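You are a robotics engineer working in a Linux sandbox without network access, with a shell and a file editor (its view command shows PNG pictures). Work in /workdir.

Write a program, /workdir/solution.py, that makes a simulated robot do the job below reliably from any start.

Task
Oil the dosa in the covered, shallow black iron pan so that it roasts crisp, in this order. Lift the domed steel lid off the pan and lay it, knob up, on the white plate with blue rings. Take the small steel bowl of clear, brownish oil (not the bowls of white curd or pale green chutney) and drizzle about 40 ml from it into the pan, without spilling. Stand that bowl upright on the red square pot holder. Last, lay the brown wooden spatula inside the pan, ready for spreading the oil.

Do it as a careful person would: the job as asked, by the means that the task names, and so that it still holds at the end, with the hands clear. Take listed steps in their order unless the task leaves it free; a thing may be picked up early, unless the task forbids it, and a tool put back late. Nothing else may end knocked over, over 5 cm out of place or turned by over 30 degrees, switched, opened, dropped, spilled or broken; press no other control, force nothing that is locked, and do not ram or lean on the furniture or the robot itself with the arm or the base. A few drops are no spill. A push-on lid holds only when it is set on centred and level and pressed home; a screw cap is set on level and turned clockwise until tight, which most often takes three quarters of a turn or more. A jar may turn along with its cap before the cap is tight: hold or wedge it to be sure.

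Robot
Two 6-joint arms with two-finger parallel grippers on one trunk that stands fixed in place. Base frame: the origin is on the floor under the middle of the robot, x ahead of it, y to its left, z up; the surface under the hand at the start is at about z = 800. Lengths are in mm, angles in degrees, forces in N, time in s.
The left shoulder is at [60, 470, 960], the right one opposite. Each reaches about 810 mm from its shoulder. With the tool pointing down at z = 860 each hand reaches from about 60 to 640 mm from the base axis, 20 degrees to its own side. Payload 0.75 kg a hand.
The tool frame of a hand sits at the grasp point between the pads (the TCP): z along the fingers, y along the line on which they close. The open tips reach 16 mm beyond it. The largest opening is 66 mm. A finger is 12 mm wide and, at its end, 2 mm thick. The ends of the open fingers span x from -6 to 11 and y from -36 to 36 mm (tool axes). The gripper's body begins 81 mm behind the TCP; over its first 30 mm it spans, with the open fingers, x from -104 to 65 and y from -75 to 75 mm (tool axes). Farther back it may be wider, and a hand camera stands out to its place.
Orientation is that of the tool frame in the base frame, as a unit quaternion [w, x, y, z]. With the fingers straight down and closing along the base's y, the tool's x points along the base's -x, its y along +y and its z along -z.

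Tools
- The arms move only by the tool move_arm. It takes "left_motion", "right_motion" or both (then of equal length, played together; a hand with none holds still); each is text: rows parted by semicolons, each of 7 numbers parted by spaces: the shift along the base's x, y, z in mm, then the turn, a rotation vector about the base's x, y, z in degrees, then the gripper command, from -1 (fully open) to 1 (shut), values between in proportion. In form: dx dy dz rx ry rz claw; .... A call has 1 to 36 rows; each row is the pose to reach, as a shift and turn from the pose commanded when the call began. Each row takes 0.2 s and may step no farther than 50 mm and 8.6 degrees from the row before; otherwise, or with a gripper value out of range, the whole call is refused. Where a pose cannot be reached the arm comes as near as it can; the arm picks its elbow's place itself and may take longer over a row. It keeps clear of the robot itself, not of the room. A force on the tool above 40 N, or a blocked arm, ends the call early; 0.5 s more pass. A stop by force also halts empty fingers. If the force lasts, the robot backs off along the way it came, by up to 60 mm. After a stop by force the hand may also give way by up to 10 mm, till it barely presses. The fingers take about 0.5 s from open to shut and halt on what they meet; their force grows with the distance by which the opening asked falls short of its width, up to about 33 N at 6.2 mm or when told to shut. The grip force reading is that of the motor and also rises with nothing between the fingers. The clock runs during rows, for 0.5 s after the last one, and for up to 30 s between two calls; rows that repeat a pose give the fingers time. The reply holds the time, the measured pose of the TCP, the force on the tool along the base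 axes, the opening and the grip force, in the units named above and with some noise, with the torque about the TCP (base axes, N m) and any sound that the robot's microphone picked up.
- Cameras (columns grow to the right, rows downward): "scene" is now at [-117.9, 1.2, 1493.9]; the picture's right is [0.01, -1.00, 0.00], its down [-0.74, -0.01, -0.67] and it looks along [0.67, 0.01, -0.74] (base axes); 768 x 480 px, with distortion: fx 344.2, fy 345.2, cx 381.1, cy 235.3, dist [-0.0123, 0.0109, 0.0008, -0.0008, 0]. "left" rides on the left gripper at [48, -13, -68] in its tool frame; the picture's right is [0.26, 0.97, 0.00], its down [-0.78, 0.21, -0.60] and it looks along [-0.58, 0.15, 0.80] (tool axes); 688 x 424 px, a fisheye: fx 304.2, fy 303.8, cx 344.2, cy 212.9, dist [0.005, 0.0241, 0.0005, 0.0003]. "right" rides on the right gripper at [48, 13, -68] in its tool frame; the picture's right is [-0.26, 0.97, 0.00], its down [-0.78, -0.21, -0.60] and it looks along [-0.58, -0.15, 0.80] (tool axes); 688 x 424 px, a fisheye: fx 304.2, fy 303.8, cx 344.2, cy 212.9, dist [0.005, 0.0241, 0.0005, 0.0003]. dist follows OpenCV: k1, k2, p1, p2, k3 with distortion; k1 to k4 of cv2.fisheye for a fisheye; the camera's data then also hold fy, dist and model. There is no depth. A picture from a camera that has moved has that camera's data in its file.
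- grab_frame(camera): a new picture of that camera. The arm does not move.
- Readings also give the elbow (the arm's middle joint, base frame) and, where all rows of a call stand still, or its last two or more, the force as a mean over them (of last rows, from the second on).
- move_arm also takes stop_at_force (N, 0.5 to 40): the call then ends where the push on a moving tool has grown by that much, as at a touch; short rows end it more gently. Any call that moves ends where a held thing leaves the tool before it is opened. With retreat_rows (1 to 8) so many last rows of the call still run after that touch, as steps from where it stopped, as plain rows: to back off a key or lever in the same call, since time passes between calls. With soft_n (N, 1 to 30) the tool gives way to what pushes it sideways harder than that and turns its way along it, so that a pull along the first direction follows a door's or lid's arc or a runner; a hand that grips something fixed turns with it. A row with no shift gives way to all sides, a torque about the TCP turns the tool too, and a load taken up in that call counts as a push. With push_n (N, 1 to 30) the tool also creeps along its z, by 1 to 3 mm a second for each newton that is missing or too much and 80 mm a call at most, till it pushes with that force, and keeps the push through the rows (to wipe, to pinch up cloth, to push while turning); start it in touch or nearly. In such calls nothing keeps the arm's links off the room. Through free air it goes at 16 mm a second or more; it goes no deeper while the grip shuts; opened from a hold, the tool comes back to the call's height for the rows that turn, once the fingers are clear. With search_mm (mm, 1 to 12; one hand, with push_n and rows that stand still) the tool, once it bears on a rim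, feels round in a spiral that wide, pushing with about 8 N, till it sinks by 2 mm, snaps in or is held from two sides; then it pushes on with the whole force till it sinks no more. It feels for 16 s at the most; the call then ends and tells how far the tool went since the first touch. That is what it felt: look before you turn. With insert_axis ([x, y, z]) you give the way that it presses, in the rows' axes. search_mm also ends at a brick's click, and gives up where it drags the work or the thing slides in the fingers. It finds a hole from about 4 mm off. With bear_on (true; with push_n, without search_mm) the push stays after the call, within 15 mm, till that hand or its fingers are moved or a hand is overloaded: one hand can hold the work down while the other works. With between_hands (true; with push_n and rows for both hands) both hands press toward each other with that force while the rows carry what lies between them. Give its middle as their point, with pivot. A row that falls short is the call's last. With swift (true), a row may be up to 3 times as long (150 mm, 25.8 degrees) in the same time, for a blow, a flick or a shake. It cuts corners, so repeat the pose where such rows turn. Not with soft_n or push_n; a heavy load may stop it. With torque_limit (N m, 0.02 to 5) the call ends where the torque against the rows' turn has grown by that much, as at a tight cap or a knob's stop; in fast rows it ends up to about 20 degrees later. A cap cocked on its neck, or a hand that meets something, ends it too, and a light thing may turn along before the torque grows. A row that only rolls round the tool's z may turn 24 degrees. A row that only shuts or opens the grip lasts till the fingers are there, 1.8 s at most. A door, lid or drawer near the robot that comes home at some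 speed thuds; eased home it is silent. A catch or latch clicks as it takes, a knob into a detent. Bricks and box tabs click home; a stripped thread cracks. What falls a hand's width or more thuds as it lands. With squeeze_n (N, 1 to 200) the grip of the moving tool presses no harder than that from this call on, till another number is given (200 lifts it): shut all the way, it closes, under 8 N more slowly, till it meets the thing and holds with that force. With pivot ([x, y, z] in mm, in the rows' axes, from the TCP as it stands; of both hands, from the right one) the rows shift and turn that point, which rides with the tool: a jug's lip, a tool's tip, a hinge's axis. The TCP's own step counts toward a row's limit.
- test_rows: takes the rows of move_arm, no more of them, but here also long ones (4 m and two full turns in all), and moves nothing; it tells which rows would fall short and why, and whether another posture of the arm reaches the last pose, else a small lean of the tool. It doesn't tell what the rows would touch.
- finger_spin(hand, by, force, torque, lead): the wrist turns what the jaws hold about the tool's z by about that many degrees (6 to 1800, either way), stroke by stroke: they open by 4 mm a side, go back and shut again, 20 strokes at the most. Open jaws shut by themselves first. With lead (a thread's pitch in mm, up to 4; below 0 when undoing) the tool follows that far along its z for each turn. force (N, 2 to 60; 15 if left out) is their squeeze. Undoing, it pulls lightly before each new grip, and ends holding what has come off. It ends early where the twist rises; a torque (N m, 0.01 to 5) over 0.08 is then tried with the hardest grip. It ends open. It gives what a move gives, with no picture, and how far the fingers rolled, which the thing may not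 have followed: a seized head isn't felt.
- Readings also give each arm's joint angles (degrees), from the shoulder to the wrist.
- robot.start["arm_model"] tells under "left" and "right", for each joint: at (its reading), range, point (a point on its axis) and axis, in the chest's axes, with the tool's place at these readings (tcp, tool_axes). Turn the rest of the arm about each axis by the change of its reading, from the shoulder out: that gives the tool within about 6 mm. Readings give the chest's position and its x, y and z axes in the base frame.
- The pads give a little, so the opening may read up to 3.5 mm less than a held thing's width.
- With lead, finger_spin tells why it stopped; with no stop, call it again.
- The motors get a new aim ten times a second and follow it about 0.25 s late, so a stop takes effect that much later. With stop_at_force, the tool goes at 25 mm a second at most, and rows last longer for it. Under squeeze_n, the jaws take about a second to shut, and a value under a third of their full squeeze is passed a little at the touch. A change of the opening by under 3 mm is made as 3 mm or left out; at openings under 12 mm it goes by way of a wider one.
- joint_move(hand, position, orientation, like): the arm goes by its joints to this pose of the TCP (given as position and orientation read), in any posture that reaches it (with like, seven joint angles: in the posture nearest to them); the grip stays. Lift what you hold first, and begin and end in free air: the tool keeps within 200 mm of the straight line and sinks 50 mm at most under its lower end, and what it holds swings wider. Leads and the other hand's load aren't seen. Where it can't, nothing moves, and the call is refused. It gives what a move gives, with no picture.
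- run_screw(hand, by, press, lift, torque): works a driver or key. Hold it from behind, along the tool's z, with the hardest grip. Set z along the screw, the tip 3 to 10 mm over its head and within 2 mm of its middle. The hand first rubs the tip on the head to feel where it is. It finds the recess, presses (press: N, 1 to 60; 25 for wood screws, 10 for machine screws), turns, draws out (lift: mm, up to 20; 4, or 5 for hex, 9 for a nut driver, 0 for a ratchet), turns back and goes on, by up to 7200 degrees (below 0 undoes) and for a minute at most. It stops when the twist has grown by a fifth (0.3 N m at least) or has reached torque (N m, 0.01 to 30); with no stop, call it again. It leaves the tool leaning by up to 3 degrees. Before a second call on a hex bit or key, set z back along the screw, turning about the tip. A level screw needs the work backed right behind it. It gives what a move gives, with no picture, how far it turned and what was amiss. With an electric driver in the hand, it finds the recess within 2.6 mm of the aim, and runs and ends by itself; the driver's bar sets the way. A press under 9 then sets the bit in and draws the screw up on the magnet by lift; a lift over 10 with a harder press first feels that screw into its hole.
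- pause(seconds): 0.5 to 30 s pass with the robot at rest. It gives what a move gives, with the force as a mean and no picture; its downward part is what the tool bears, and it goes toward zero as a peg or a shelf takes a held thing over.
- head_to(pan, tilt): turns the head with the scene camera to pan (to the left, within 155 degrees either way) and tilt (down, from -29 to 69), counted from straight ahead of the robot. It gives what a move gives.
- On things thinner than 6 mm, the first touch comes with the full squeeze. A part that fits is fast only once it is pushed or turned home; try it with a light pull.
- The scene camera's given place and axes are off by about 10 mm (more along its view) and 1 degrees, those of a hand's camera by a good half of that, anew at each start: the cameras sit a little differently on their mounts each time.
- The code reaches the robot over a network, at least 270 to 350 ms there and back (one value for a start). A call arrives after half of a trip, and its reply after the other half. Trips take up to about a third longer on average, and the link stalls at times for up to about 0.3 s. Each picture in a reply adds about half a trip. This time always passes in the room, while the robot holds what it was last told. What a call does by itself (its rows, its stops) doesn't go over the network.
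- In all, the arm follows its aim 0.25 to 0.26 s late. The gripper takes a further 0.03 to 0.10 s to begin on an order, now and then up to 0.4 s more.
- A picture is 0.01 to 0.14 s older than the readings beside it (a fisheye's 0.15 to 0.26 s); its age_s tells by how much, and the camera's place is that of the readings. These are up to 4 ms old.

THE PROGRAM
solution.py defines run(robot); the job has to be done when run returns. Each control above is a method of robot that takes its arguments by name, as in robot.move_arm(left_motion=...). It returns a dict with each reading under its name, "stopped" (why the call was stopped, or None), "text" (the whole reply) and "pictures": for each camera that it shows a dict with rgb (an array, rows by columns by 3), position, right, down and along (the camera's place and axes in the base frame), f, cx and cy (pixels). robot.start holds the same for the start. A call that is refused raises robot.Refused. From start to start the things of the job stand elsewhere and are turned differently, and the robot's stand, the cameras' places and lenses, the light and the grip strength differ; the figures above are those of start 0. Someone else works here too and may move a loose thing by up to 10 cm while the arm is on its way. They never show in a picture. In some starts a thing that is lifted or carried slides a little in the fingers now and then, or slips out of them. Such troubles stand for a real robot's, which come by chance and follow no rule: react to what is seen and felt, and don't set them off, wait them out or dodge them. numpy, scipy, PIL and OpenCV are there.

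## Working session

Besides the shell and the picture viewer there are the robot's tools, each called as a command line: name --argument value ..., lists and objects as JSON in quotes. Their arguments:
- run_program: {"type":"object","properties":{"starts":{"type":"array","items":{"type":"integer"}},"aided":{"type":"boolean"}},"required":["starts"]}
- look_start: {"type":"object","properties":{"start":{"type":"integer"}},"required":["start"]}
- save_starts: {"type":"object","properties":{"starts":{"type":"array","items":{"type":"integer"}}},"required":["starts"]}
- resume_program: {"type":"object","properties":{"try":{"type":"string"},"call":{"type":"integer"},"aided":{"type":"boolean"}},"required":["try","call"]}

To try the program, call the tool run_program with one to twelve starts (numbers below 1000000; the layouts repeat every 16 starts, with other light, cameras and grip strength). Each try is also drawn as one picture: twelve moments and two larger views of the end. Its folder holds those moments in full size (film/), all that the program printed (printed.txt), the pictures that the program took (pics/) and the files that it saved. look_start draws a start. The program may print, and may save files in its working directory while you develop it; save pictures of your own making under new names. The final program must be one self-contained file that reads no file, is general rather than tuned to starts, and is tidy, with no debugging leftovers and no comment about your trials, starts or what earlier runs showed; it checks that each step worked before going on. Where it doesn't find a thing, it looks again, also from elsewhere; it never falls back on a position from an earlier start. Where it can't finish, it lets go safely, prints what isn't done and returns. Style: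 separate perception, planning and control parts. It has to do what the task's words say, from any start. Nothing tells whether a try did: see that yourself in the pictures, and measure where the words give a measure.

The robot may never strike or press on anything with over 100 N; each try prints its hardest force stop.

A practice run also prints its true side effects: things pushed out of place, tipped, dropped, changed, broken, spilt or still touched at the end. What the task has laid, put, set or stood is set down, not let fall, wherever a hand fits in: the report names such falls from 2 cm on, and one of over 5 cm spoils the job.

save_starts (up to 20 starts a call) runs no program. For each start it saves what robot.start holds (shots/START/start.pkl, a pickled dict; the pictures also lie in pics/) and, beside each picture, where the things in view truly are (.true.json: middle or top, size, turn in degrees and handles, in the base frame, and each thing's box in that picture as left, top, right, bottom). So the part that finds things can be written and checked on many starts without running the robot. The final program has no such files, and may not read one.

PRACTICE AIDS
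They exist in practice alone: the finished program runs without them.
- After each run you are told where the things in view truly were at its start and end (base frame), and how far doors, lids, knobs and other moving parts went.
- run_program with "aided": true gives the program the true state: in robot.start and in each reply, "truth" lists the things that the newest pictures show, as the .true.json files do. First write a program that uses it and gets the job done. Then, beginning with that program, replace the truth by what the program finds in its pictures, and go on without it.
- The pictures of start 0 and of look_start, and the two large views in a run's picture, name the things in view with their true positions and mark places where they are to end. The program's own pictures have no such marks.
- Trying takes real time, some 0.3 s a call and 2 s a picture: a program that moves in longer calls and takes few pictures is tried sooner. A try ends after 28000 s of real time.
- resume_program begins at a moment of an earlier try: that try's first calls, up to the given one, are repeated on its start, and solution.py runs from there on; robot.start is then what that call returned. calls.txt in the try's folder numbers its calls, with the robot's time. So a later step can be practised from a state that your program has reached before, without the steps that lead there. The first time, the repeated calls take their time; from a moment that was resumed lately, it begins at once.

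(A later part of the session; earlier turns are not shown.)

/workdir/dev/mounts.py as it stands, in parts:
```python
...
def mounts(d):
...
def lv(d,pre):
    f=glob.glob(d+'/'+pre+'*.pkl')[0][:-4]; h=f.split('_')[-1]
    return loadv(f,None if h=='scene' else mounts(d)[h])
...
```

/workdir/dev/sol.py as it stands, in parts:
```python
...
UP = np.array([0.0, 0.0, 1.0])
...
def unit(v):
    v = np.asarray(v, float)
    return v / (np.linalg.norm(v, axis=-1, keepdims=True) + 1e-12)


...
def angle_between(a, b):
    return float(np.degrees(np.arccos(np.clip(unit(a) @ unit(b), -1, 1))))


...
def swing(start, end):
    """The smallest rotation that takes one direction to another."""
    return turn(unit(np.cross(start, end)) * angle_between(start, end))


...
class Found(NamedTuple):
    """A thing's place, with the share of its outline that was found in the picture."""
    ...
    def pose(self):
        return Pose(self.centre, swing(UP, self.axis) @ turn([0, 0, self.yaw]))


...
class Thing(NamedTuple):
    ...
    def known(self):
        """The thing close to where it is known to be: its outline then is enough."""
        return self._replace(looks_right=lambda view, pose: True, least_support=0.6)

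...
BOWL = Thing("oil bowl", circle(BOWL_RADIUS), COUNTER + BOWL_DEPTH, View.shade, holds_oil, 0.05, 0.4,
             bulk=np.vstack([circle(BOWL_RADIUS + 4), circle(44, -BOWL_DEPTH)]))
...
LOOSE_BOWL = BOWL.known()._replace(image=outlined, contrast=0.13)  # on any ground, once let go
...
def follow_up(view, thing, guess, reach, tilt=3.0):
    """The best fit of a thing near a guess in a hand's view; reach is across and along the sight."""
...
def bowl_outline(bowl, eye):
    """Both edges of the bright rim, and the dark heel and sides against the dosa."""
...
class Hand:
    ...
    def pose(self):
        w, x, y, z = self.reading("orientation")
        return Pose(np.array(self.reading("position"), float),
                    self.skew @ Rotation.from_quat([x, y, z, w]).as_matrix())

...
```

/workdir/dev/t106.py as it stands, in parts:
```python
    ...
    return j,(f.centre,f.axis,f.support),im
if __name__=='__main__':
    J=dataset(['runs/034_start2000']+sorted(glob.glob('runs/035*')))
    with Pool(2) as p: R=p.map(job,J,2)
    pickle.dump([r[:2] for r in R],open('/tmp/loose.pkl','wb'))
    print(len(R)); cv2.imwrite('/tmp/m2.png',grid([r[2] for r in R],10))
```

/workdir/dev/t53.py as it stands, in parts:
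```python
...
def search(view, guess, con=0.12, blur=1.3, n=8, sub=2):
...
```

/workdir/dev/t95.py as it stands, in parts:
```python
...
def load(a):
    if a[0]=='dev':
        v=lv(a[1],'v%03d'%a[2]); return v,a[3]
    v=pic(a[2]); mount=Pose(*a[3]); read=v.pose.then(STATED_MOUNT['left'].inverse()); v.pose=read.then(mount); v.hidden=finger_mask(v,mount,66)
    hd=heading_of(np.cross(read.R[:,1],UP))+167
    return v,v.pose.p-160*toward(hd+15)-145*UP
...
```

```bash
cd /workdir; cat dev/mounts.py; cat > dev/t107.py <<'E'
from mounts import *
from sol import *
from multiprocessing import Pool
class Whole(Thing):
    def edges(self, pose, eye=None):
        return bowl_outline(Found(pose.p, pose.R[:, 2], 0.0), eye)
WB = Whole(*BOWL.known())
R=pickle.load(open('/tmp/loose.pkl','rb'))
def job(r):
    (d,n,kind,c),(ref,ax,sup)=r
    mounts(d); v=lv(d,'v%03d'%n)
    rng=np.random.default_rng(n); out=[]
    for k in range(2):
        g=Found(ref+rng.uniform(-1,1,3)*[14,14,8],swing(UP,UP)@unit(ax+rng.uniform(-1,1,3)*[.03,.03,0]),0.0)
        a=follow_up(v,WB,g,(24,16),2); b=follow_up(v,LOOSE_BOWL,g,(24,16),2)
        out+=['W %.2f e%4.1f t%4.1f | L %.2f e%4.1f t%4.1f ||'%(a.support,np.linalg.norm(a.centre-ref),angle_between(a.axis,ax),b.support,np.linalg.norm(b.centre-ref),angle_between(b.axis,ax))]
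    return '%s %3d %s z%.0f d%3.0f ref %.2f '%(d[-4:],n,kind[:4],c[2],np.linalg.norm(ref-v.pose.p),sup)+' '.join(out)
if __name__=='__main__':
    with Pool(2) as p: print('\n'.join(p.map(job,R,2)))
E
PYTHONPATH=dev:$PYTHONPATH OMP_NUM_THREADS=1 python3 dev/t107.py
```

```text
from io_ import *
import sol
def mounts(d):
    f=d+'/mounts.pkl'
    if not os.path.exists(f):
        out={}
        for h in ('left','right'):
            fits=[]
            for p in sorted(glob.glob(d+f'/v*_{h}.pkl'))[:1]:
                fits.append(sol.measure_mount(loadv(p[:-4]),h,66))
            m=max(fits,key=lambda f:f[1])[0]; out[h]=(m.p,m.R)
        pickle.dump(out,open(f,'wb'))
    return {h:sol.Pose(*m) for h,m in pickle.load(open(f,'rb')).items()}
def lv(d,pre):
    f=glob.glob(d+'/'+pre+'*.pkl')[0][:-4]; h=f.split('_')[-1]
    return loadv(f,None if h=='scene' else mounts(d)[h])
class _R:
    def __init__(s,start): s.start=start
def body_at(v):
    st=pickle.load(open('/workdir/shots/0/start.pkl','rb'))
    b=sol.Body(_R(st)); b.readings.update(v.rd); return b
def show_hidden(v):
    im=v.rgb.copy(); c,_=cv2.findContours(v.hidden.astype(np.uint8),cv2.RETR_LIST,cv2.CHAIN_APPROX_NONE)
    cv2.drawContours(im,c,-1,(0,255,0),1); return im
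2000 225 sigh z886 d288 ref 0.61 W 0.63 e 0.4 t 0.2 | L 0.86 e 0.7 t 1.7 || W 0.63 e 0.8 t 0.4 | L 0.86 e 0.8 t 1.5 ||
2000 228 homi z886 d156 ref 0.53 W 0.52 e 0.0 t 0.0 | L 0.74 e 2.1 t 1.1 || W 0.53 e 0.0 t 0.0 | L 0.71 e 1.9 t 1.1 ||
2000 233 sigh z886 d276 ref 0.70 W 0.70 e 0.4 t 0.1 | L 0.85 e 2.1 t 1.3 || W 0.70 e 0.1 t 0.1 | L 0.85 e 2.2 t 1.2 ||
2000 236 homi z886 d167 ref 0.53 W 0.54 e 0.1 t 0.1 | L 0.65 e 1.4 t 0.9 || W 0.54 e 0.1 t 0.0 | L 0.66 e 1.5 t 1.0 ||
2000 241 sigh z886 d278 ref 0.68 W 0.68 e 0.2 t 0.1 | L 0.86 e 2.2 t 1.1 || W 0.68 e 1.1 t 0.3 | L 0.86 e 0.9 t 1.5 ||
2000 244 homi z886 d156 ref 0.47 W 0.46 e 0.7 t 0.2 | L 0.73 e 2.4 t 1.3 || W 0.46 e 3.6 t 1.4 | L 0.71 e 1.9 t 1.1 ||
2000 249 sigh z886 d278 ref 0.65 W 0.66 e 0.2 t 0.3 | L 0.82 e 1.3 t 1.4 || W 0.65 e 0.0 t 0.0 | L 0.81 e 3.6 t 0.9 ||
2000 252 homi z886 d164 ref 0.51 W 0.54 e 0.4 t 0.2 | L 0.70 e 2.6 t 1.3 || W 0.53 e 0.4 t 0.2 | L 0.70 e 2.5 t 1.2 ||
2000 257 sigh z886 d276 ref 0.66 W 0.66 e 0.0 t 0.0 | L 0.83 e 4.2 t 0.6 || W 0.66 e 0.3 t 0.1 | L 0.83 e 1.6 t 1.3 ||
2000 260 homi z886 d167 ref 0.53 W 0.53 e 0.0 t 0.1 | L 0.67 e 1.7 t 1.1 || W 0.53 e 0.0 t 0.0 | L 0.67 e 1.6 t 1.1 ||
2000 262 homi z886 d172 ref 0.43 W 0.42 e 0.1 t 0.1 | L 0.65 e 0.4 t 0.8 || W 0.44 e 0.0 t 0.0 | L 0.66 e 0.4 t 0.9 ||
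2000 264 homi z886 d 92 ref 0.49 W 0.51 e10.9 t 3.2 | L 0.49 e 7.5 t 4.5 || W 0.50 e 5.2 t 2.5 | L 0.45 e 2.4 t 2.5 ||
2000 121 sigh z861 d293 ref 0.80 W 0.80 e 0.0 t 0.0 | L 0.93 e 4.8 t 0.8 || W 0.80 e 0.0 t 0.1 | L 0.93 e 4.4 t 0.9 ||
2000 124 homi z861 d178 ref 0.78 W 0.76 e 1.1 t 0.2 | L 0.92 e 1.0 t 0.4 || W 0.76 e 1.2 t 0.2 | L 0.92 e 1.0 t 0.4 ||
2000 126 homi z861 d169 ref 0.71 W 0.72 e 0.1 t 0.1 | L 0.94 e 1.4 t 0.3 || W 0.72 e 0.1 t 0.0 | L 0.94 e 1.4 t 0.3 ||
2000 128 homi z861 d126 ref 0.50 W 0.51 e 0.3 t 0.1 | L 0.85 e 0.4 t 0.6 || W 0.51 e 0.7 t 0.3 | L 0.85 e 0.4 t 0.6 ||
2000 151 sigh z861 d295 ref 0.79 W 0.79 e 0.4 t 0.1 | L 0.91 e 3.7 t 1.1 || W 0.79 e 0.2 t 0.1 | L 0.91 e 3.4 t 1.1 ||
2000 154 homi z861 d177 ref 0.78 W 0.76 e 1.2 t 0.3 | L 0.93 e 0.5 t 0.6 || W 0.76 e 1.2 t 0.3 | L 0.93 e 0.5 t 0.6 ||
2000 156 homi z861 d170 ref 0.71 W 0.71 e 0.0 t 0.0 | L 0.94 e 1.8 t 0.2 || W 0.71 e 0.0 t 0.1 | L 0.94 e 1.8 t 0.2 ||
2000 158 homi z861 d124 ref 0.52 W 0.52 e 0.1 t 0.2 | L 0.85 e 0.6 t 0.6 || W 0.54 e 0.1 t 0.1 | L 0.83 e 0.5 t 0.6 ||
2000 181 sigh z861 d282 ref 0.84 W 0.84 e 0.5 t 0.1 | L 0.89 e 2.8 t 1.2 || W 0.84 e 0.4 t 0.1 | L 0.89 e 2.0 t 1.4 ||
2000 184 homi z861 d176 ref 0.85 W 0.82 e 0.7 t 0.1 | L 0.95 e 1.2 t 0.9 || W 0.82 e 0.8 t 0.1 | L 0.95 e 1.1 t 0.8 ||
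2000 186 homi z861 d165 ref 0.77 W 0.77 e 2.9 t 0.6 | L 0.88 e 2.9 t 1.3 || W 0.77 e 2.8 t 0.7 | L 0.88 e 2.9 t 1.3 ||
2000 188 homi z861 d123 ref 0.55 W 0.55 e 2.2 t 0.4 | L 0.78 e 1.2 t 1.0 || W 0.55 e 0.0 t 0.0 | L 0.78 e 1.0 t 0.9 ||
2000 219 sigh z867 d296 ref 0.85 W 0.85 e 0.1 t 0.1 | L 0.82 e 5.6 t 0.6 || W 0.85 e 0.1 t 0.0 | L 0.82 e 5.9 t 0.6 ||
2000 223 sigh z867 d296 ref 0.84 W 0.84 e 0.1 t 0.1 | L 0.84 e 5.2 t 0.8 || W 0.83 e 0.1 t 0.1 | L 0.84 e 5.2 t 0.9 ||
2000 226 homi z867 d167 ref 0.69 W 0.67 e 0.3 t 0.3 | L 0.74 e 1.2 t 0.6 || W 0.67 e 0.3 t 0.3 | L 0.76 e 1.1 t 0.6 ||
2000 228 homi z867 d168 ref 0.71 W 0.70 e 0.3 t 0.4 | L 0.75 e 1.3 t 0.6 || W 0.70 e 0.4 t 0.5 | L 0.77 e 1.1 t 0.7 ||
2000 231 homi z867 d123 ref 0.67 W 0.67 e 0.0 t 0.0 | L 0.83 e 0.3 t 0.8 || W 0.67 e 0.0 t 0.0 | L 0.83 e 0.3 t 0.8 ||
2000 319 sigh z867 d302 ref 0.80 W 0.80 e 0.2 t 0.4 | L 0.77 e 3.5 t 1.1 || W 0.80 e 0.8 t 0.4 | L 0.77 e 3.6 t 1.1 ||
2000 323 sigh z867 d296 ref 0.81 W 0.79 e 0.7 t 0.6 | L 0.73 e 4.2 t 1.3 || W 0.79 e 0.8 t 0.7 | L 0.73 e 2.8 t 1.7 ||
2000 326 homi z867 d167 ref 0.62 W 0.62 e 0.0 t 0.0 | L 0.68 e 2.6 t 0.1 || W 0.63 e 0.1 t 0.0 | L 0.69 e 2.5 t 0.1 ||
2000 330 sigh z867 d300 ref 0.84 W 0.82 e 0.4 t 0.2 | L 0.80 e 3.4 t 1.0 || W 0.83 e 0.2 t 0.1 | L 0.81 e 3.2 t 1.1 ||
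2000 334 homi z867 d175 ref 0.66 W 0.66 e 0.0 t 0.0 | L 0.69 e 2.8 t 0.1 || W 0.66 e 0.1 t 0.0 | L 0.68 e 3.4 t 0.3 ||
2000 336 homi z867 d170 ref 0.64 W 0.65 e 1.6 t 0.4 | L 0.73 e 2.1 t 0.2 || W 0.64 e 0.0 t 0.0 | L 0.73 e 2.2 t 0.1 ||
2000 340 sigh z867 d306 ref 0.81 W 0.81 e 0.3 t 0.2 | L 0.78 e 3.4 t 1.0 || W 0.81 e 0.4 t 0.2 | L 0.79 e 4.3 t 0.9 ||
2000 343 homi z867 d174 ref 0.69 W 0.70 e 0.1 t 0.1 | L 0.67 e 3.6 t 0.3 || W 0.70 e 0.0 t 0.0 | L 0.67 e 4.1 t 0.5 ||
2000 345 homi z867 d171 ref 0.63 W 0.65 e 0.3 t 0.2 | L 0.75 e 2.6 t 0.1 || W 0.63 e 0.1 t 0.0 | L 0.75 e 2.5 t 0.0 ||
2000 347 homi z867 d126 ref 0.66 W 0.64 e 0.0 t 0.0 | L 0.66 e 0.5 t 0.8 || W 0.65 e 0.0 t 0.0 | L 0.68 e 0.5 t 0.7 ||
2000 379 sigh z861 d308 ref 0.73 W 0.73 e 0.8 t 0.3 | L 0.96 e 7.1 t 0.5 || W 0.73 e 3.6 t 1.1 | L 0.96 e 7.0 t 0.7 ||
2000 382 homi z861 d178 ref 0.68 W 0.70 e 0.0 t 0.0 | L 0.86 e 0.4 t 1.0 || W 0.69 e 0.1 t 0.1 | L 0.86 e 0.3 t 0.9 ||
2000 384 homi z861 d169 ref 0.64 W 0.65 e 0.4 t 0.2 | L 0.83 e 0.6 t 0.6 || W 0.65 e 0.4 t 0.2 | L 0.83 e 0.7 t 0.5 ||
2000 386 homi z861 d120 ref 0.45 W 0.48 e 0.1 t 0.1 | L 0.72 e 4.8 t 3.5 || W 0.46 e 0.1 t 0.1 | L 0.72 e 4.8 t 3.5 ||
2000 415 sigh z861 d304 ref 0.82 W 0.81 e 0.2 t 0.2 | L 0.89 e 4.2 t 1.2 || W 0.82 e 0.2 t 0.1 | L 0.89 e 4.4 t 1.1 ||
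2000 418 homi z861 d176 ref 0.80 W 0.80 e 0.0 t 0.0 | L 0.86 e 1.2 t 0.5 || W 0.80 e 0.0 t 0.0 | L 0.86 e 0.9 t 0.6 ||
2000 420 homi z861 d170 ref 0.78 W 0.78 e 0.0 t 0.0 | L 0.86 e 0.6 t 0.6 || W 0.78 e 0.0 t 0.0 | L 0.86 e 0.4 t 0.7 ||
2000 423 homi z861 d119 ref 0.50 W 0.53 e 2.2 t 0.6 | L 0.70 e 2.9 t 1.4 || W 0.54 e 2.2 t 0.6 | L 0.71 e 2.9 t 1.4 ||
2001  90 sigh z867 d296 ref 0.80 W 0.79 e 0.3 t 0.2 | L 0.70 e 3.7 t 1.7 || W 0.80 e 0.1 t 0.0 | L 0.69 e 6.9 t 0.9 ||
2001  93 homi z867 d174 ref 0.78 W 0.78 e 0.1 t 0.0 | L 0.74 e 2.2 t 0.2 || W 0.78 e 0.0 t 0.0 | L 0.74 e 2.2 t 0.2 ||
2001  95 homi z867 d166 ref 0.72 W 0.72 e 0.0 t 0.0 | L 0.71 e 2.1 t 0.1 || W 0.72 e 0.0 t 0.0 | L 0.71 e 2.1 t 0.1 ||
2001  97 homi z867 d123 ref 0.63 W 0.66 e 0.1 t 0.2 | L 0.76 e 0.8 t 0.8 || W 0.64 e 0.0 t 0.0 | L 0.76 e 0.3 t 0.6 ||
2001 184 sigh z867 d293 ref 0.68 W 0.69 e 0.1 t 0.1 | L 0.61 e 4.4 t 0.7 || W 0.69 e 0.1 t 0.1 | L 0.61 e 4.6 t 0.7 ||
2001 192 sigh z867 d292 ref 0.75 W 0.74 e 0.2 t 0.2 | L 0.63 e 3.3 t 0.9 || W 0.74 e 0.1 t 0.1 | L 0.63 e 3.4 t 1.0 ||
2001 195 homi z867 d170 ref 0.73 W 0.73 e 0.0 t 0.1 | L 0.57 e 3.4 t 0.4 || W 0.73 e 0.0 t 0.0 | L 0.54 e 3.7 t 0.3 ||
2001 200 sigh z867 d292 ref 0.72 W 0.72 e 0.0 t 0.1 | L 0.60 e 1.2 t 1.5 || W 0.72 e 0.1 t 0.1 | L 0.60 e 2.8 t 1.1 ||
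2001 208 sigh z867 d292 ref 0.74 W 0.74 e 0.1 t 0.1 | L 0.63 e 0.3 t 1.9 || W 0.74 e 0.1 t 0.1 | L 0.63 e 0.5 t 1.7 ||
2001 211 homi z867 d164 ref 0.67 W 0.67 e 0.0 t 0.0 | L 0.52 e 3.0 t 0.9 || W 0.67 e 0.0 t 0.0 | L 0.53 e 1.6 t 1.2 ||
2001 217 sigh z867 d291 ref 0.72 W 0.73 e 0.2 t 0.1 | L 0.60 e 1.0 t 1.9 || W 0.72 e 0.1 t 0.1 | L 0.62 e 1.1 t 1.9 ||
2001 225 sigh z867 d291 ref 0.73 W 0.72 e 0.1 t 0.2 | L 0.63 e 1.0 t 1.4 || W 0.73 e 0.2 t 0.1 | L 0.63 e 0.9 t 1.5 ||
2001 228 homi z867 d175 ref 0.69 W 0.70 e 0.0 t 0.0 | L 0.60 e 1.0 t 1.3 || W 0.69 e 0.0 t 0.0 | L 0.54 e 1.3 t 1.0 ||
2001 233 sigh z867 d290 ref 0.74 W 0.74 e 0.1 t 0.2 | L 0.61 e 3.4 t 1.2 || W 0.74 e 0.3 t 0.2 | L 0.61 e 2.2 t 1.4 ||
2001 241 sigh z867 d290 ref 0.76 W 0.76 e 0.5 t 0.1 | L 0.66 e 1.6 t 1.3 || W 0.76 e 0.5 t 0.0 | L 0.65 e 1.8 t 1.2 ||
2001 244 homi z867 d163 ref 0.67 W 0.68 e 0.0 t 0.0 | L 0.54 e 3.3 t 1.1 || W 0.68 e 0.0 t 0.0 | L 0.53 e 1.2 t 1.6 ||
2001 250 sigh z867 d292 ref 0.72 W 0.74 e 0.2 t 0.0 | L 0.64 e 1.1 t 2.2 || W 0.72 e 0.6 t 0.2 | L 0.64 e 2.2 t 2.3 ||
2001 253 homi z867 d169 ref 0.70 W 0.70 e 0.0 t 0.1 | L 0.56 e 2.8 t 0.1 || W 0.70 e 0.0 t 0.0 | L 0.58 e 1.8 t 0.5 ||
2001 257 sigh z867 d291 ref 0.70 W 0.71 e 0.1 t 0.1 | L 0.61 e 3.3 t 0.8 || W 0.70 e 0.0 t 0.1 | L 0.62 e 1.4 t 1.5 ||
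2001 260 homi z867 d172 ref 0.70 W 0.70 e 0.1 t 0.1 | L 0.58 e 4.1 t 0.2 || W 0.70 e 0.1 t 0.1 | L 0.59 e 4.3 t 0.1 ||
2001 264 sigh z867 d293 ref 0.71 W 0.71 e 0.1 t 0.1 | L 0.60 e 0.6 t 2.1 || W 0.71 e 0.3 t 0.2 | L 0.60 e 2.5 t 1.5 ||
2001 267 homi z867 d171 ref 0.73 W 0.74 e 0.2 t 0.1 | L 0.60 e 3.3 t 0.6 || W 0.73 e 0.2 t 0.1 | L 0.60 e 3.3 t 0.0 ||
2005  89 sigh z867 d300 ref 0.88 W 0.87 e 0.1 t 0.1 | L 0.84 e 5.4 t 0.8 || W 0.87 e 0.2 t 0.1 | L 0.84 e 5.1 t 0.9 ||
2005  92 homi z867 d173 ref 0.71 W 0.71 e 0.0 t 0.0 | L 0.82 e 0.3 t 0.9 || W 0.70 e 0.0 t 0.0 | L 0.80 e 0.4 t 0.8 ||
2005  94 homi z867 d169 ref 0.74 W 0.72 e 0.5 t 0.8 | L 0.78 e 1.1 t 1.0 || W 0.74 e 0.5 t 0.9 | L 0.78 e 1.2 t 1.0 ||
2005  96 homi z867 d124 ref 0.64 W 0.65 e 0.1 t 0.0 | L 0.83 e 0.3 t 0.7 || W 0.64 e 0.0 t 0.0 | L 0.83 e 0.3 t 0.7 ||
2005 168 sigh z867 d297 ref 0.72 W 0.72 e 0.2 t 0.0 | L 0.73 e 2.7 t 1.1 || W 0.73 e 0.3 t 0.1 | L 0.73 e 2.1 t 1.2 ||
2005 171 homi z867 d168 ref 0.73 W 0.73 e 0.0 t 0.0 | L 0.70 e 1.2 t 1.0 || W 0.73 e 0.0 t 0.0 | L 0.70 e 1.1 t 1.0 ||
2005 173 homi z867 d168 ref 0.64 W 0.67 e 0.1 t 0.2 | L 0.70 e 0.9 t 0.5 || W 0.67 e 0.1 t 0.2 | L 0.69 e 1.0 t 0.7 ||
2005 176 homi z867 d124 ref 0.64 W 0.64 e 0.0 t 0.0 | L 0.62 e 1.1 t 0.2 || W 0.64 e 0.0 t 0.1 | L 0.62 e 0.6 t 0.7 ||
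2005 209 sigh z861 d345 ref 0.74 W 0.76 e 1.9 t 0.4 | L 0.74 e 5.3 t 2.9 || W 0.75 e 0.8 t 0.1 | L 0.74 e 3.0 t 2.5 ||
2005 212 homi z861 d171 ref 0.68 W 0.69 e 0.1 t 0.1 | L 0.84 e 1.8 t 1.2 || W 0.68 e 0.1 t 0.0 | L 0.82 e 1.7 t 1.2 ||
2005 214 homi z861 d168 ref 0.66 W 0.66 e 0.8 t 0.2 | L 0.82 e 1.1 t 1.0 || W 0.67 e 0.6 t 0.2 | L 0.82 e 1.4 t 1.1 ||
2005 216 homi z861 d119 ref 0.48 W 0.49 e 0.0 t 0.0 | L 0.69 e 3.8 t 1.7 || W 0.48 e 0.0 t 0.0 | L 0.69 e 3.9 t 1.8 ||
2005 246 sigh z861 d299 ref 0.78 W 0.78 e 0.2 t 0.1 | L 0.86 e 4.5 t 1.1 || W 0.78 e 0.3 t 0.2 | L 0.85 e 4.4 t 1.1 ||
2005 249 homi z861 d172 ref 0.70 W 0.71 e 0.0 t 0.0 | L 0.86 e 3.0 t 1.6 || W 0.69 e 0.1 t 0.0 | L 0.85 e 2.7 t 1.5 ||
2005 251 homi z861 d165 ref 0.66 W 0.67 e 0.1 t 0.1 | L 0.78 e 3.2 t 1.5 || W 0.67 e 0.2 t 0.1 | L 0.78 e 3.1 t 1.5 ||
2005 253 homi z861 d123 ref 0.54 W 0.45 e 3.0 t 1.4 | L 0.73 e 0.2 t 0.6 || W 0.55 e 0.0 t 0.0 | L 0.74 e 0.2 t 0.6 ||
```

```bash
cd /workdir; grep -n "TROUBLE\|stopped\|force" runs/035_start2000/log.txt | head -20; sed -n '/#150 /,/#200 /p' runs/035_start2000/log.txt | cut -c1-190
```

```text
87:  #62 move r 2 t 121.3 [691.8, -69.7, 869.3] hd 45.8 lean 59.6 yz -7.2 F [-17.5, -7.3, 0.3] w 4.9 32.4 q [30, 61, 46, 36, 18, -49] stopped in row 2 (right hand): the force on the tool passed its limit  stops so far: 1, the hardest at 40 N
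91:  #65 move r 3 t 126.0 [690.8, -67.4, 873.8] hd 45.9 lean 59.7 yz -6.8 F [-23.1, -9.9, 1.4] w 4.9 33.1 q [30, 60, 45, 36, 18, -48] stopped in row 3 (right hand): the force on the tool passed its limit  stops so far: 2, the hardest at 40 N
94:  #68 move r 3 t 130.6 [692.1, -70.8, 872.0] hd 45.1 lean 59.8 yz -6.9 F [-20.6, -8.3, 1.3] w 4.9 33.1 q [30, 60, 46, 35, 17, -48] stopped in row 3 (right hand): the force on the tool passed its limit  stops so far: 3, the hardest at 40 N
99:  #73 move r 3 t 138.6 [690.1, -68.5, 876.1] hd 45.6 lean 59.6 yz -7.0 F [-22.4, -9.5, 0.9] w 4.9 33.3 q [30, 60, 46, 34, 18, -47] stopped in row 3 (right hand): the force on the tool passed its limit  stops so far: 4, the hardest at 40 N
104:  #78 move r 3 t 146.1 [686.9, -68.4, 875.0] hd 45.6 lean 59.3 yz -6.6 F [-20.4, -7.8, 0.7] w 4.9 32.5 q [30, 59, 47, 35, 18, -47] stopped in row 3 (right hand): the force on the tool passed its limit  stops so far: 5, the hardest at 40 N
138:  #102 move r 5 t 192.0 [651.1, -65.0, 871.7] hd 45.9 lean 45.5 yz -1.7 F [-5.7, -4.7, 5.2] w 40.3 2.5 q [32, 57, 45, 15, 34, -24] stopped in row 4 (right hand): the force on the tool passed its limit  stops so far: 6, the hardest at 71 N
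140:  #104 move r 5 t 195.4 [650.6, -64.9, 871.8] hd 45.5 lean 45.8 yz -1.8 F [-5.5, -3.6, 2.7] w 40.3 2.0 q [32, 56, 46, 15, 33, -24] stopped in row 4 (right hand): the force on the tool passed its limit  stops so far: 7, the hardest at 71 N
141:  #105 move r 5 t 197.2 [650.4, -64.8, 872.3] hd 45.6 lean 45.9 yz -2.0 F [-2.5, -3.2, 3.5] w 40.3 1.3 q [32, 56, 46, 15, 33, -24] stopped in row 5 (right hand): the force on the tool passed its limit  stops so far: 8, the hardest at 71 N
142:  #106 move r 5 t 199.0 [650.5, -64.7, 872.2] hd 45.7 lean 45.9 yz -1.9 F [-5.7, -4.2, 3.0] w 40.3 0.9 q [32, 56, 46, 15, 33, -24] stopped in row 5 (right hand): the force on the tool passed its limit  stops so far: 9, the hardest at 71 N
143:TROUBLE the right arm was stopped on its way
171:  #129 move r 5 t 247.4 [650.5, -64.8, 872.3] hd 45.5 lean 44.6 yz -1.4 F [5.2, 2.1, 1.9] w 39.9 0.6 q [32, 57, 44, 14, 36, -22] stopped in row 5 (right hand): the force on the tool passed its limit  stops so far: 10, the hardest at 71 N
174:  #132 move r 5 t 252.3 [650.4, -64.5, 871.5] hd 45.4 lean 46.1 yz -1.6 F [10.8, 3.9, 4.8] w 40.3 1.5 q [32, 56, 47, 16, 32, -24] stopped in row 4 (right hand): the force on the tool passed its limit  stops so far: 11, the hardest at 71 N
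176:  #134 move r 5 t 255.7 [650.3, -64.5, 871.8] hd 45.4 lean 46.0 yz -1.8 F [2.3, 0.5, 4.0] w 40.3 1.9 q [32, 56, 47, 15, 32, -24] stopped in row 3 (right hand): the force on the tool passed its limit  stops so far: 12, the hardest at 71 N
177:  #135 move r 5 t 257.6 [650.0, -64.4, 872.2] hd 45.6 lean 46.0 yz -2.0 F [-1.5, -1.3, 2.9] w 40.3 1.5 q [32, 56, 47, 15, 33, -23] stopped in row 5 (right hand): the force on the tool passed its limit  stops so far: 13, the hardest at 71 N
178:  #136 move r 5 t 259.6 [650.0, -64.4, 872.2] hd 45.6 lean 46.0 yz -2.0 F [-4.9, -3.9, 2.5] w 40.3 1.8 q [32, 56, 47, 15, 33, -24] stopped in row 5 (right hand): the force on the tool passed its limit  stops so far: 14, the hardest at 71 N
179:TROUBLE the right arm was stopped on its way
209:  #161 move r 5 t 311.1 [650.1, -64.4, 871.1] hd 45.8 lean 45.3 yz -1.6 F [-12.1, -9.1, 4.0] w 40.3 1.0 q [32, 57, 46, 16, 34, -24] stopped in row 5 (right hand): the force on the tool passed its limit  stops so far: 15, the hardest at 71 N
211:  #163 move r 5 t 314.6 [650.1, -64.2, 871.3] hd 45.8 lean 45.5 yz -2.0 F [9.5, 4.3, 5.5] w 40.3 1.7 q [32, 56, 46, 15, 34, -24] stopped in row 4 (right hand): the force on the tool passed its limit  stops so far: 16, the hardest at 71 N
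215:  #165 move r 3 t 317.6 [647.6, -63.1, 869.9] hd 45.6 lean 45.2 yz -1.5 F [-0.7, -6.7, 0.9] w 35.3 0.1 q [32, 56, 46, 15, 34, -23] stopped in row 1 (right hand): the force on the tool passed its limit  stops so far: 17, the hardest at 71 N
217:TROUBLE the fingers missed the oil bowl
  #150 move r 16 t 292.6 [548.1, -162.0, 1009.9] hd 34.8 lean 24.9 yz -1.0 F [-19.4, -13.4, -7.2] w 65.7 0.1 q [32, 28, 63, 0, 64, -3]  stops so far: 14, the hardest at 71 N
  #151 pic right ('steel oil', [691.0, -104.0, 831.0], 0)
sighted oil bowl <[ 685.7 -111.3  866.2] tilt [-1.9  0.8] sup 0.91 yaw 0>
  #152 move r 3 t 295.6 [547.6, -161.3, 1010.1] hd 35.0 lean 24.8 yz -1.0 F [-19.8, -12.3, -7.7] w 39.9 0.0 q [32, 28, 63, 0, 64, -3]  stops so far: 14, the hardest at 71 N
  #153 move r 10 t 298.7 [612.7, -111.7, 928.9] hd 45.0 lean 45.2 yz -3.2 F [-14.7, -8.1, 0.9] w 39.9 0.0 q [30, 38, 69, 17, 29, -27]  stops so far: 14, the hardest at 71 N
  #154 pic right ('steel oil', [691.0, -104.0, 831.0], 0)
homing oil bowl <[679.9 -95.3 857. ] tilt [ 1.9 -0.8] sup 0.93 yaw 0>
  #155 move r 3 t 301.3 [613.8, -98.6, 921.4] hd 45.0 lean 45.3 yz -2.9 F [-19.5, -12.2, 0.4] w 39.9 0.0 q [32, 40, 67, 15, 29, -25]  stops so far: 14, the hardest at 71 N
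  #156 pic right ('steel oil', [691.0, -104.0, 831.0], 0)
homing oil bowl <[680.2 -94.6 856.6] tilt [ 1.8 -0.8] sup 0.94 yaw 0>
  #157 move r 5 t 304.5 [641.0, -72.5, 885.8] hd 45.0 lean 45.2 yz -1.9 F [-24.7, -16.2, 0.5] w 39.9 0.1 q [32, 52, 52, 14, 32, -23]  stops so far: 14, the hardest at 71 N
  #158 pic right ('steel oil', [691.0, -104.0, 831.0], 0)
homing oil bowl <[683.8 -94.7 857.7] tilt [0.1 0. ] sup 0.83 yaw 0>
  #159 move r 5 t 307.5 [649.2, -64.5, 871.5] hd 45.0 lean 44.7 yz -1.4 F [-29.7, -18.3, 1.6] w 39.5 0.0 q [32, 57, 45, 14, 35, -22]  stops so far: 14, the hardest at 71 N
  #160 move r 5 t 309.4 [650.5, -64.4, 870.9] hd 45.6 lean 45.3 yz -1.4 F [-25.8, -18.6, 17.6] w 40.3 2.4 q [32, 57, 45, 15, 34, -23]  stops so far: 14, the hardest at 71 N
  #161 move r 5 t 311.1 [650.1, -64.4, 871.1] hd 45.8 lean 45.3 yz -1.6 F [-12.1, -9.1, 4.0] w 40.3 1.0 q [32, 57, 46, 16, 34, -24] stopped in row 5 (right hand): the force on the tool passe
  #162 move r 5 t 313.0 [650.5, -64.2, 870.6] hd 45.6 lean 45.9 yz -1.5 F [-4.2, -6.4, 21.3] w 40.7 3.2 q [32, 56, 46, 16, 33, -24]  stops so far: 15, the hardest at 71 N
  #163 move r 5 t 314.6 [650.1, -64.2, 871.3] hd 45.8 lean 45.5 yz -2.0 F [9.5, 4.3, 5.5] w 40.3 1.7 q [32, 56, 46, 15, 34, -24] stopped in row 4 (right hand): the force on the tool passed i
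  #164 move r 5 t 316.5 [650.3, -64.2, 870.8] hd 45.2 lean 45.7 yz -1.6 F [-6.2, -8.5, 19.6] w 40.7 2.0 q [32, 56, 46, 15, 33, -23]  stops so far: 16, the hardest at 71 N
MOVED 165 steel oil bowl [691.0, -104.0, 831.0] [685.0, -136.0, 831.0] -87.0 -112.0
MOVED 165 oil spoon [615.0, -150.0, 807.0] [594.0, -148.0, 807.0] 82.0 102.0
  #165 move r 3 t 317.6 [647.6, -63.1, 869.9] hd 45.6 lean 45.2 yz -1.5 F [-0.7, -6.7, 0.9] w 35.3 0.1 q [32, 56, 46, 15, 34, -23] stopped in row 1 (right hand): the force on the tool passed
  #166 move r 3 t 319.7 [647.5, -63.3, 869.9] hd 45.7 lean 45.1 yz -1.5 F [-0.8, -1.1, 0.8] w 41.0 0.1 q [32, 56, 46, 15, 34, -23]  stops so far: 17, the hardest at 71 N
TROUBLE the fingers missed the oil bowl
  #167 move r 10 t 322.7 [641.4, -53.4, 919.2] hd 46.6 lean 45.2 yz -1.2 F [1.8, 0.6, -8.5] w 41.0 0.0 q [33, 54, 42, 14, 41, -21]  stops so far: 17, the hardest at 71 N
  #168 move r 5 t 324.6 [639.8, -50.6, 940.6] hd 46.7 lean 45.1 yz -1.2 F [-3.8, -3.0, -9.8] w 41.0 0.0 q [34, 54, 38, 12, 44, -19]  stops so far: 17, the hardest at 71 N
  #169 move r 5 t 326.6 [635.9, -54.1, 917.8] hd 46.9 lean 44.7 yz -1.0 F [31.4, 21.3, -0.6] w 41.0 0.1 q [33, 53, 44, 14, 40, -21]  stops so far: 17, the hardest at 71 N
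  #170 move r 5 t 328.4 [635.0, -53.7, 939.4] hd 46.5 lean 45.6 yz -1.5 F [-3.4, -2.3, -8.7] w 41.0 0.1 q [34, 51, 44, 12, 41, -20]  stops so far: 17, the hardest at 71 N
  #171 move r 5 t 330.3 [629.6, -56.3, 912.0] hd 46.3 lean 44.6 yz -1.1 F [18.4, 11.1, 3.1] w 41.0 0.0 q [34, 51, 49, 13, 37, -20]  stops so far: 17, the hardest at 71 N
  #172 move r 6 t 332.4 [628.3, -52.0, 944.2] hd 46.8 lean 45.8 yz -1.0 F [-0.5, -1.5, -9.9] w 41.0 0.0 q [34, 49, 46, 13, 41, -20]  stops so far: 17, the hardest at 71 N
  #173 move r 6 t 334.5 [621.4, -54.7, 913.1] hd 46.5 lean 44.5 yz -1.2 F [13.4, 8.2, 0.6] w 41.0 0.1 q [34, 49, 52, 13, 36, -20]  stops so far: 17, the hardest at 71 N
  #174 move r 6 t 336.6 [621.3, -51.4, 948.3] hd 46.4 lean 46.1 yz -1.8 F [8.8, 4.8, -6.1] w 41.0 0.1 q [35, 47, 50, 12, 38, -19]  stops so far: 17, the hardest at 71 N
  #175 move r 6 t 338.7 [612.1, -54.3, 914.7] hd 46.8 lean 44.9 yz -0.8 F [12.9, 8.4, 2.9] w 41.0 0.1 q [35, 47, 56, 14, 34, -21]  stops so far: 17, the hardest at 71 N
  #176 move r 6 t 340.8 [609.3, -53.7, 943.0] hd 46.7 lean 45.5 yz -1.2 F [0.0, -2.0, -9.3] w 41.0 0.1 q [35, 44, 55, 12, 36, -19]  stops so far: 17, the hardest at 71 N
  #177 move r 6 t 342.9 [601.5, -57.4, 914.7] hd 46.7 lean 44.8 yz -1.4 F [13.9, 7.5, 2.7] w 41.0 0.1 q [35, 44, 61, 14, 32, -21]  stops so far: 17, the hardest at 71 N
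  #178 move r 21 t 348.0 [300.3, -456.3, 1138.9] hd 0.3 lean 22.4 yz -1.6 F [2.5, 3.2, -8.3] w 65.7 0.1 q [6, -35, 109, -4, 84, 6]  stops so far: 17, the hardest at 71 N
  #179 pic scene ('steel oil', [685.0, -136.0, 831.0], 0)
followed pan with the dosa <[467.9  44.8 806. ] tilt [-0.2 -0.1] sup 0.88 yaw 0>
  #180 move r 16 t 353.2 [547.3, -159.9, 1010.0] hd 34.4 lean 24.6 yz -1.2 F [-13.8, -9.2, -3.0] w 65.7 0.0 q [33, 28, 62, 0, 65, -2]  stops so far: 17, the hardest at 71 N
  #181 pic right ('steel oil', [685.0, -136.0, 831.0], 0)
sighted oil bowl <[ 679.  -141.2  866.2] tilt [-1.5  0.7] sup 0.89 yaw 0>
  #182 move r 3 t 356.2 [547.8, -158.7, 1010.1] hd 34.9 lean 24.7 yz -1.2 F [-6.1, -4.3, -0.4] w 39.9 0.1 q [33, 28, 62, 0, 64, -2]  stops so far: 17, the hardest at 71 N
  #183 move r 9 t 358.9 [606.7, -143.3, 928.6] hd 44.8 lean 45.1 yz -2.6 F [1.9, 0.5, 6.3] w 39.9 0.1 q [28, 34, 76, 23, 27, -35]  stops so far: 17, the hardest at 71 N
  #184 pic right ('steel oil', [685.0, -136.0, 831.0], 0)
homing oil bowl <[ 673.8 -126.1  856.2] tilt [ 1.7 -0.5] sup 0.95 yaw 0>
  #185 move r 3 t 361.5 [607.5, -128.5, 920.8] hd 45.5 lean 45.2 yz -2.5 F [-18.1, -11.3, 1.3] w 39.9 0.1 q [29, 36, 74, 22, 27, -34]  stops so far: 17, the hardest at 71 N
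  #186 pic right ('steel oil', [685.0, -136.0, 831.0], 0)
homing oil bowl <[ 674.1 -125.5  856. ] tilt [ 1.7 -0.6] sup 0.88 yaw 0>
  #187 move r 5 t 364.5 [636.4, -104.2, 887.0] hd 44.5 lean 45.0 yz -2.0 F [-22.7, -14.5, 0.3] w 39.9 0.1 q [30, 47, 61, 19, 29, -29]  stops so far: 17, the hardest at 71 N
  #188 pic right ('steel oil', [685.0, -136.0, 831.0], 0)
homing oil bowl <[ 677.9 -125.1  857.6] tilt [-0.1  0. ] sup 0.77 yaw 0>
  #189 move r 5 t 367.4 [643.9, -95.5, 869.5] hd 44.9 lean 44.8 yz -1.3 F [-23.6, -14.5, 1.8] w 39.9 0.1 q [30, 51, 57, 20, 30, -29]  stops so far: 17, the hardest at 71 N
  #190 move r 5 t 369.4 [643.5, -93.9, 850.5] hd 45.3 lean 44.4 yz -1.0 F [1.7, 1.3, 5.3] w 39.9 0.0 q [30, 53, 57, 21, 29, -31]  stops so far: 17, the hardest at 71 N
MOVED 191 steel oil bowl [685.0, -136.0, 831.0] [677.0, -135.0, 831.0] -112.0 -119.0
  #191 move r 3 t 371.2 [644.1, -94.1, 850.1] hd 45.6 lean 44.7 yz -1.5 F [4.3, 2.4, 7.2] w 6.8 33.1 q [30, 53, 57, 21, 28, -31]  stops so far: 17, the hardest at 71 N
  # TILT 192 2
  #192 move r 6 t 373.3 [640.6, -96.3, 857.6] hd 45.2 lean 43.4 yz -7.5 F [28.3, 16.1, -7.7] w 4.6 32.8 q [32, 51, 58, 8, 28, -22]  stops so far: 17, the hardest at 71 N
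  # TILT 193 3
  #193 move r 4 t 375.0 [644.3, -92.5, 872.9] hd 45.6 lean 45.1 yz -8.3 F [-0.6, -1.6, -11.8] w 4.6 32.8 q [32, 50, 57, 9, 28, -24]  stops so far: 17, the hardest at 71 N
  #194 move r 2 t 376.3 [644.8, -92.5, 876.7] hd 45.7 lean 45.1 yz -8.3 F [-0.5, -1.0, -12.3] w 4.6 32.8 q [32, 50, 57, 8, 28, -23]  stops so far: 17, the hardest at 71 N
  # TILT 195 4
  #195 move r 6 t 378.3 [623.3, -93.2, 877.4] hd 46.0 lean 45.2 yz -8.7 F [26.6, 15.9, -7.2] w 4.6 33.0 q [33, 46, 66, 8, 24, -23]  stops so far: 17, the hardest at 71 N
  # TILT 196 3
  #196 move r 6 t 380.4 [595.5, -92.8, 877.8] hd 44.9 lean 45.2 yz -8.4 F [23.1, 14.5, -8.0] w 4.6 33.2 q [35, 41, 74, 3, 20, -16]  stops so far: 17, the hardest at 71 N
  #197 move r 5 t 382.4 [574.3, -91.7, 875.3] hd 43.6 lean 45.2 yz -8.8 F [19.7, 15.5, -7.8] w 4.6 32.8 q [37, 38, 80, -5, 17, -6]  stops so far: 17, the hardest at 71 N
  #198 move r 6 t 384.5 [549.0, -92.6, 882.2] hd 46.5 lean 45.2 yz -8.2 F [19.6, 13.1, -8.1] w 4.6 32.9 q [37, 34, 86, 3, 14, -15]  stops so far: 17, the hardest at 71 N
  # TILT 199 4
  #199 move r 6 t 386.6 [521.4, -95.3, 886.7] hd 53.1 lean 45.6 yz -8.0 F [16.0, 12.1, -10.7] w 4.6 32.8 q [37, 30, 93, 26, 13, -43]  stops so far: 17, the hardest at 71 N
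  #200 move r 5 t 388.5 [506.2, -78.8, 885.6] hd 55.4 lean 45.0 yz -8.3 F [-10.3, -8.0, -1.2] w 4.6 32.7 q [39, 30, 93, 24, 13, -40]  stops so far: 17, the hardest at 71 N
```

```bash
cd /workdir; cat > dev/t108.py <<'E'
import glob,re
for f in sorted(glob.glob('runs/0[12][1-9]*/log.txt')+glob.glob('runs/03*/log.txt')):
    L=open(f).read().split('\n')
    for i,l in enumerate(L):
        if l.startswith('homing oil bowl'):
            zs=[];ok=False
            for m in L[i+1:i+14]:
                g=re.search(r'move r \d+ t \S+ \[(.*?)\] hd \S+ lean (\S+) .* F \[(.*?)\] w (\S+)',m)
                if 'pic' in m or m.startswith('TROUBLE'): break
                if not g: continue
                if float(g.group(4))<30: ok=True; break
                zs.append('%.1f(%.0f)'%(float(g.group(1).split(',')[2]),float(g.group(3).split(',')[2]))); lean=g.group(2)
            if ok and zs:
                z=float(re.search(r'<\[(.*?)\]',l).group(1).split()[2])
                print(f[5:-8], 'lean',lean,'goal %.1f'%(z-8.5+0.6*(float(lean)-45)),*zs)
E
python3 dev/t108.py | cut -c1-150
```

```text
014_start24 lean 45.8 goal 853.5 873.5(1) 853.5(6)
014_start24 lean 46.1 goal 853.9 875.3(2) 853.6(5)
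015_start18 lean 50.9 goal 857.3 878.6(3) 859.0(5)
015_start18 lean 47.9 goal 868.3 890.2(5) 867.1(6)
015_start18 lean 47.7 goal 868.1 889.3(4) 868.8(6) 865.5(6)
015_start18 lean 47.5 goal 868.3 888.8(5) 868.8(6) 865.9(5)
015_start18 lean 48.0 goal 868.6 888.9(4) 868.6(6) 866.6(6)
015_start24 lean 45.7 goal 853.4 874.8(1) 855.7(5)
016_start23 lean 44.2 goal 847.8 868.5(2) 849.7(4)
016_start24 lean 45.4 goal 853.0 874.3(2) 853.4(6)
017_start16 lean 59.3 goal 856.3 878.7(4) 859.3(5) 856.8(5)
017_start16 lean 48.1 goal 850.1 872.3(2) 852.2(6)
017_start16 lean 42.5 goal 850.0 873.4(1) 853.5(6)
017_start19 lean 44.5 goal 849.1 871.1(2) 849.8(6)
017_start19 lean 45.0 goal 850.0 871.9(3) 852.1(4)
017_start26 lean 42.2 goal 841.8 864.5(1) 844.8(5)
018_start24 lean 45.7 goal 853.5 875.3(1) 854.3(5)
019_start16 lean 59.0 goal 856.0 879.6(5) 857.0(5)
019_start16 lean 44.0 goal 847.8 869.9(0) 848.3(4)
019_start16 lean 44.3 goal 848.4 871.3(1) 850.3(6)
019_start26 lean 42.4 goal 841.8 864.2(2) 845.0(5)
021_start19 lean 45.2 goal 849.5 871.2(3) 852.1(6)
021_start19 lean 44.7 goal 849.7 871.8(2) 850.1(2)
021_start19 lean 44.9 goal 849.8 872.6(1) 851.8(4) 848.4(-5)
021_start19 lean 45.1 goal 849.8 871.4(1) 851.7(5)
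021_start19 lean 45.0 goal 849.6 873.0(1) 852.5(5) 849.4(5)
021_start19 lean 44.9 goal 849.7 871.8(1) 852.4(7)
021_start19 lean 45.0 goal 849.7 870.5(1) 851.5(5)
021_start19 lean 45.2 goal 849.6 872.3(1) 852.4(5)
021_start24 lean 45.7 goal 853.3 875.0(1) 855.6(5)
021_start24 lean 45.9 goal 853.5 875.5(1) 854.6(5)
021_start24 lean 45.7 goal 853.3 875.1(1) 854.8(5)
021_start24 lean 45.8 goal 853.3 874.6(1) 853.9(6)
021_start24 lean 45.6 goal 853.4 875.9(1) 855.0(5)
021_start24 lean 45.7 goal 853.4 875.1(2) 853.6(5)
021_start24 lean 45.9 goal 853.5 874.8(2) 854.6(5)
021_start24 lean 46.0 goal 853.8 877.1(2) 855.4(6)
021_start36 lean 46.8 goal 855.7 876.3(2) 856.4(5)
021_start36 lean 46.4 goal 855.5 876.3(3) 856.3(6)
021_start36 lean 46.7 goal 855.9 876.0(3) 856.8(5)
021_start36 lean 46.6 goal 855.5 876.2(2) 856.6(6)
021_start36 lean 46.5 goal 855.2 876.6(3) 856.9(6) 855.0(6)
021_start36 lean 46.4 goal 855.3 876.9(2) 855.8(6)
021_start36 lean 46.3 goal 855.3 876.0(2) 856.6(6)
021_start36 lean 46.6 goal 855.6 877.7(2) 856.3(5)
024_start48 lean 60.1 goal 856.5 879.0(5) 859.0(4)
024_start48 lean 44.3 goal 848.1 871.2(2) 849.8(6)
024_start51 lean 44.6 goal 849.3 871.3(2) 850.6(5)
024_start55 lean 44.5 goal 848.9 868.8(1) 871.2(1) 851.5(6)
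024_start56 lean 45.9 goal 853.4 873.4(2) 855.1(6)
024_start58 lean 42.0 goal 841.9 864.9(1) 844.4(6)
024_start59 lean 44.9 goal 853.7 876.1(1) 854.3(5)
024_start59 lean 45.2 goal 853.8 875.7(1) 852.7(5)
024_start59 lean 36.3 goal 853.5 886.1(0) 866.3(6)
031_start1004 lean 48.6 goal 863.5 882.6(3) 862.5(5)
031_start1007 lean 47.6 goal 857.8 878.2(2) 857.5(6)
031_start1008 lean 60.3 goal 855.9 877.8(6) 857.9(6) 857.1(9)
031_start1008 lean 45.3 goal 848.0 869.6(1) 850.4(4)
031_start1015 lean 44.5 goal 849.1 870.3(2) 852.7(5) 849.7(6)
031_start1017 lean 45.7 goal 852.8 872.7(2) 856.5(6) 852.1(6)
031_start1026 lean 52.0 goal 858.0 878.7(2) 859.2(4)
031_start1026 lean 46.1 goal 853.4 875.7(2) 854.8(6)
033_start2001 lean 46.8 goal 856.8 877.0(3) 858.7(4) 855.2(6)
033_start2005 lean 46.6 goal 857.1 877.4(1) 857.1(5)
033_start2009 lean 45.8 goal 852.8 873.2(3) 854.8(5)
034_start2000 lean 60.0 goal 856.4 878.8(6) 857.3(9)
034_start2000 lean 44.4 goal 848.6 868.9(1) 850.8(4)
034_start2000 lean 42.2 goal 860.2 881.8(3) 861.7(6) 860.3(7)
034_start2001 lean 47.0 goal 856.9 877.8(5) 858.4(6) 856.5(3)
035_start2000 lean 60.3 goal 856.8 879.9(6) 857.1(9)
035_start2000 lean 44.4 goal 848.7 869.5(2) 850.5(5)
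035_start2000 lean 44.8 goal 856.1 877.5(3) 858.5(7)
035_start2000 lean 44.3 goal 855.3 876.9(4) 858.7(6) 854.6(4)
035_start2000 lean 43.7 goal 845.9 868.3(5) 850.6(4) 846.3(5)
035_start2000 lean 43.9 goal 846.8 869.4(5) 849.6(5)
035_start2001 lean 46.9 goal 856.7 877.3(3) 858.0(5)
035_start2001 lean 46.4 goal 863.7 884.5(4) 865.9(5) 862.3(6)
035_start2005 lean 46.9 goal 857.4 878.5(1) 858.5(6)
035_start2005 lean 46.1 goal 863.3 884.3(4) 866.1(6) 862.6(2)
035_start2005 lean 48.5 goal 861.0 882.8(4) 861.9(6) 859.4(5)
035_start2005 lean 46.4 goal 854.2 874.8(5) 855.6(4) 853.2(4)
035_start2005 lean 46.0 goal 854.6 876.6(4) 857.2(6) 853.9(5)
```

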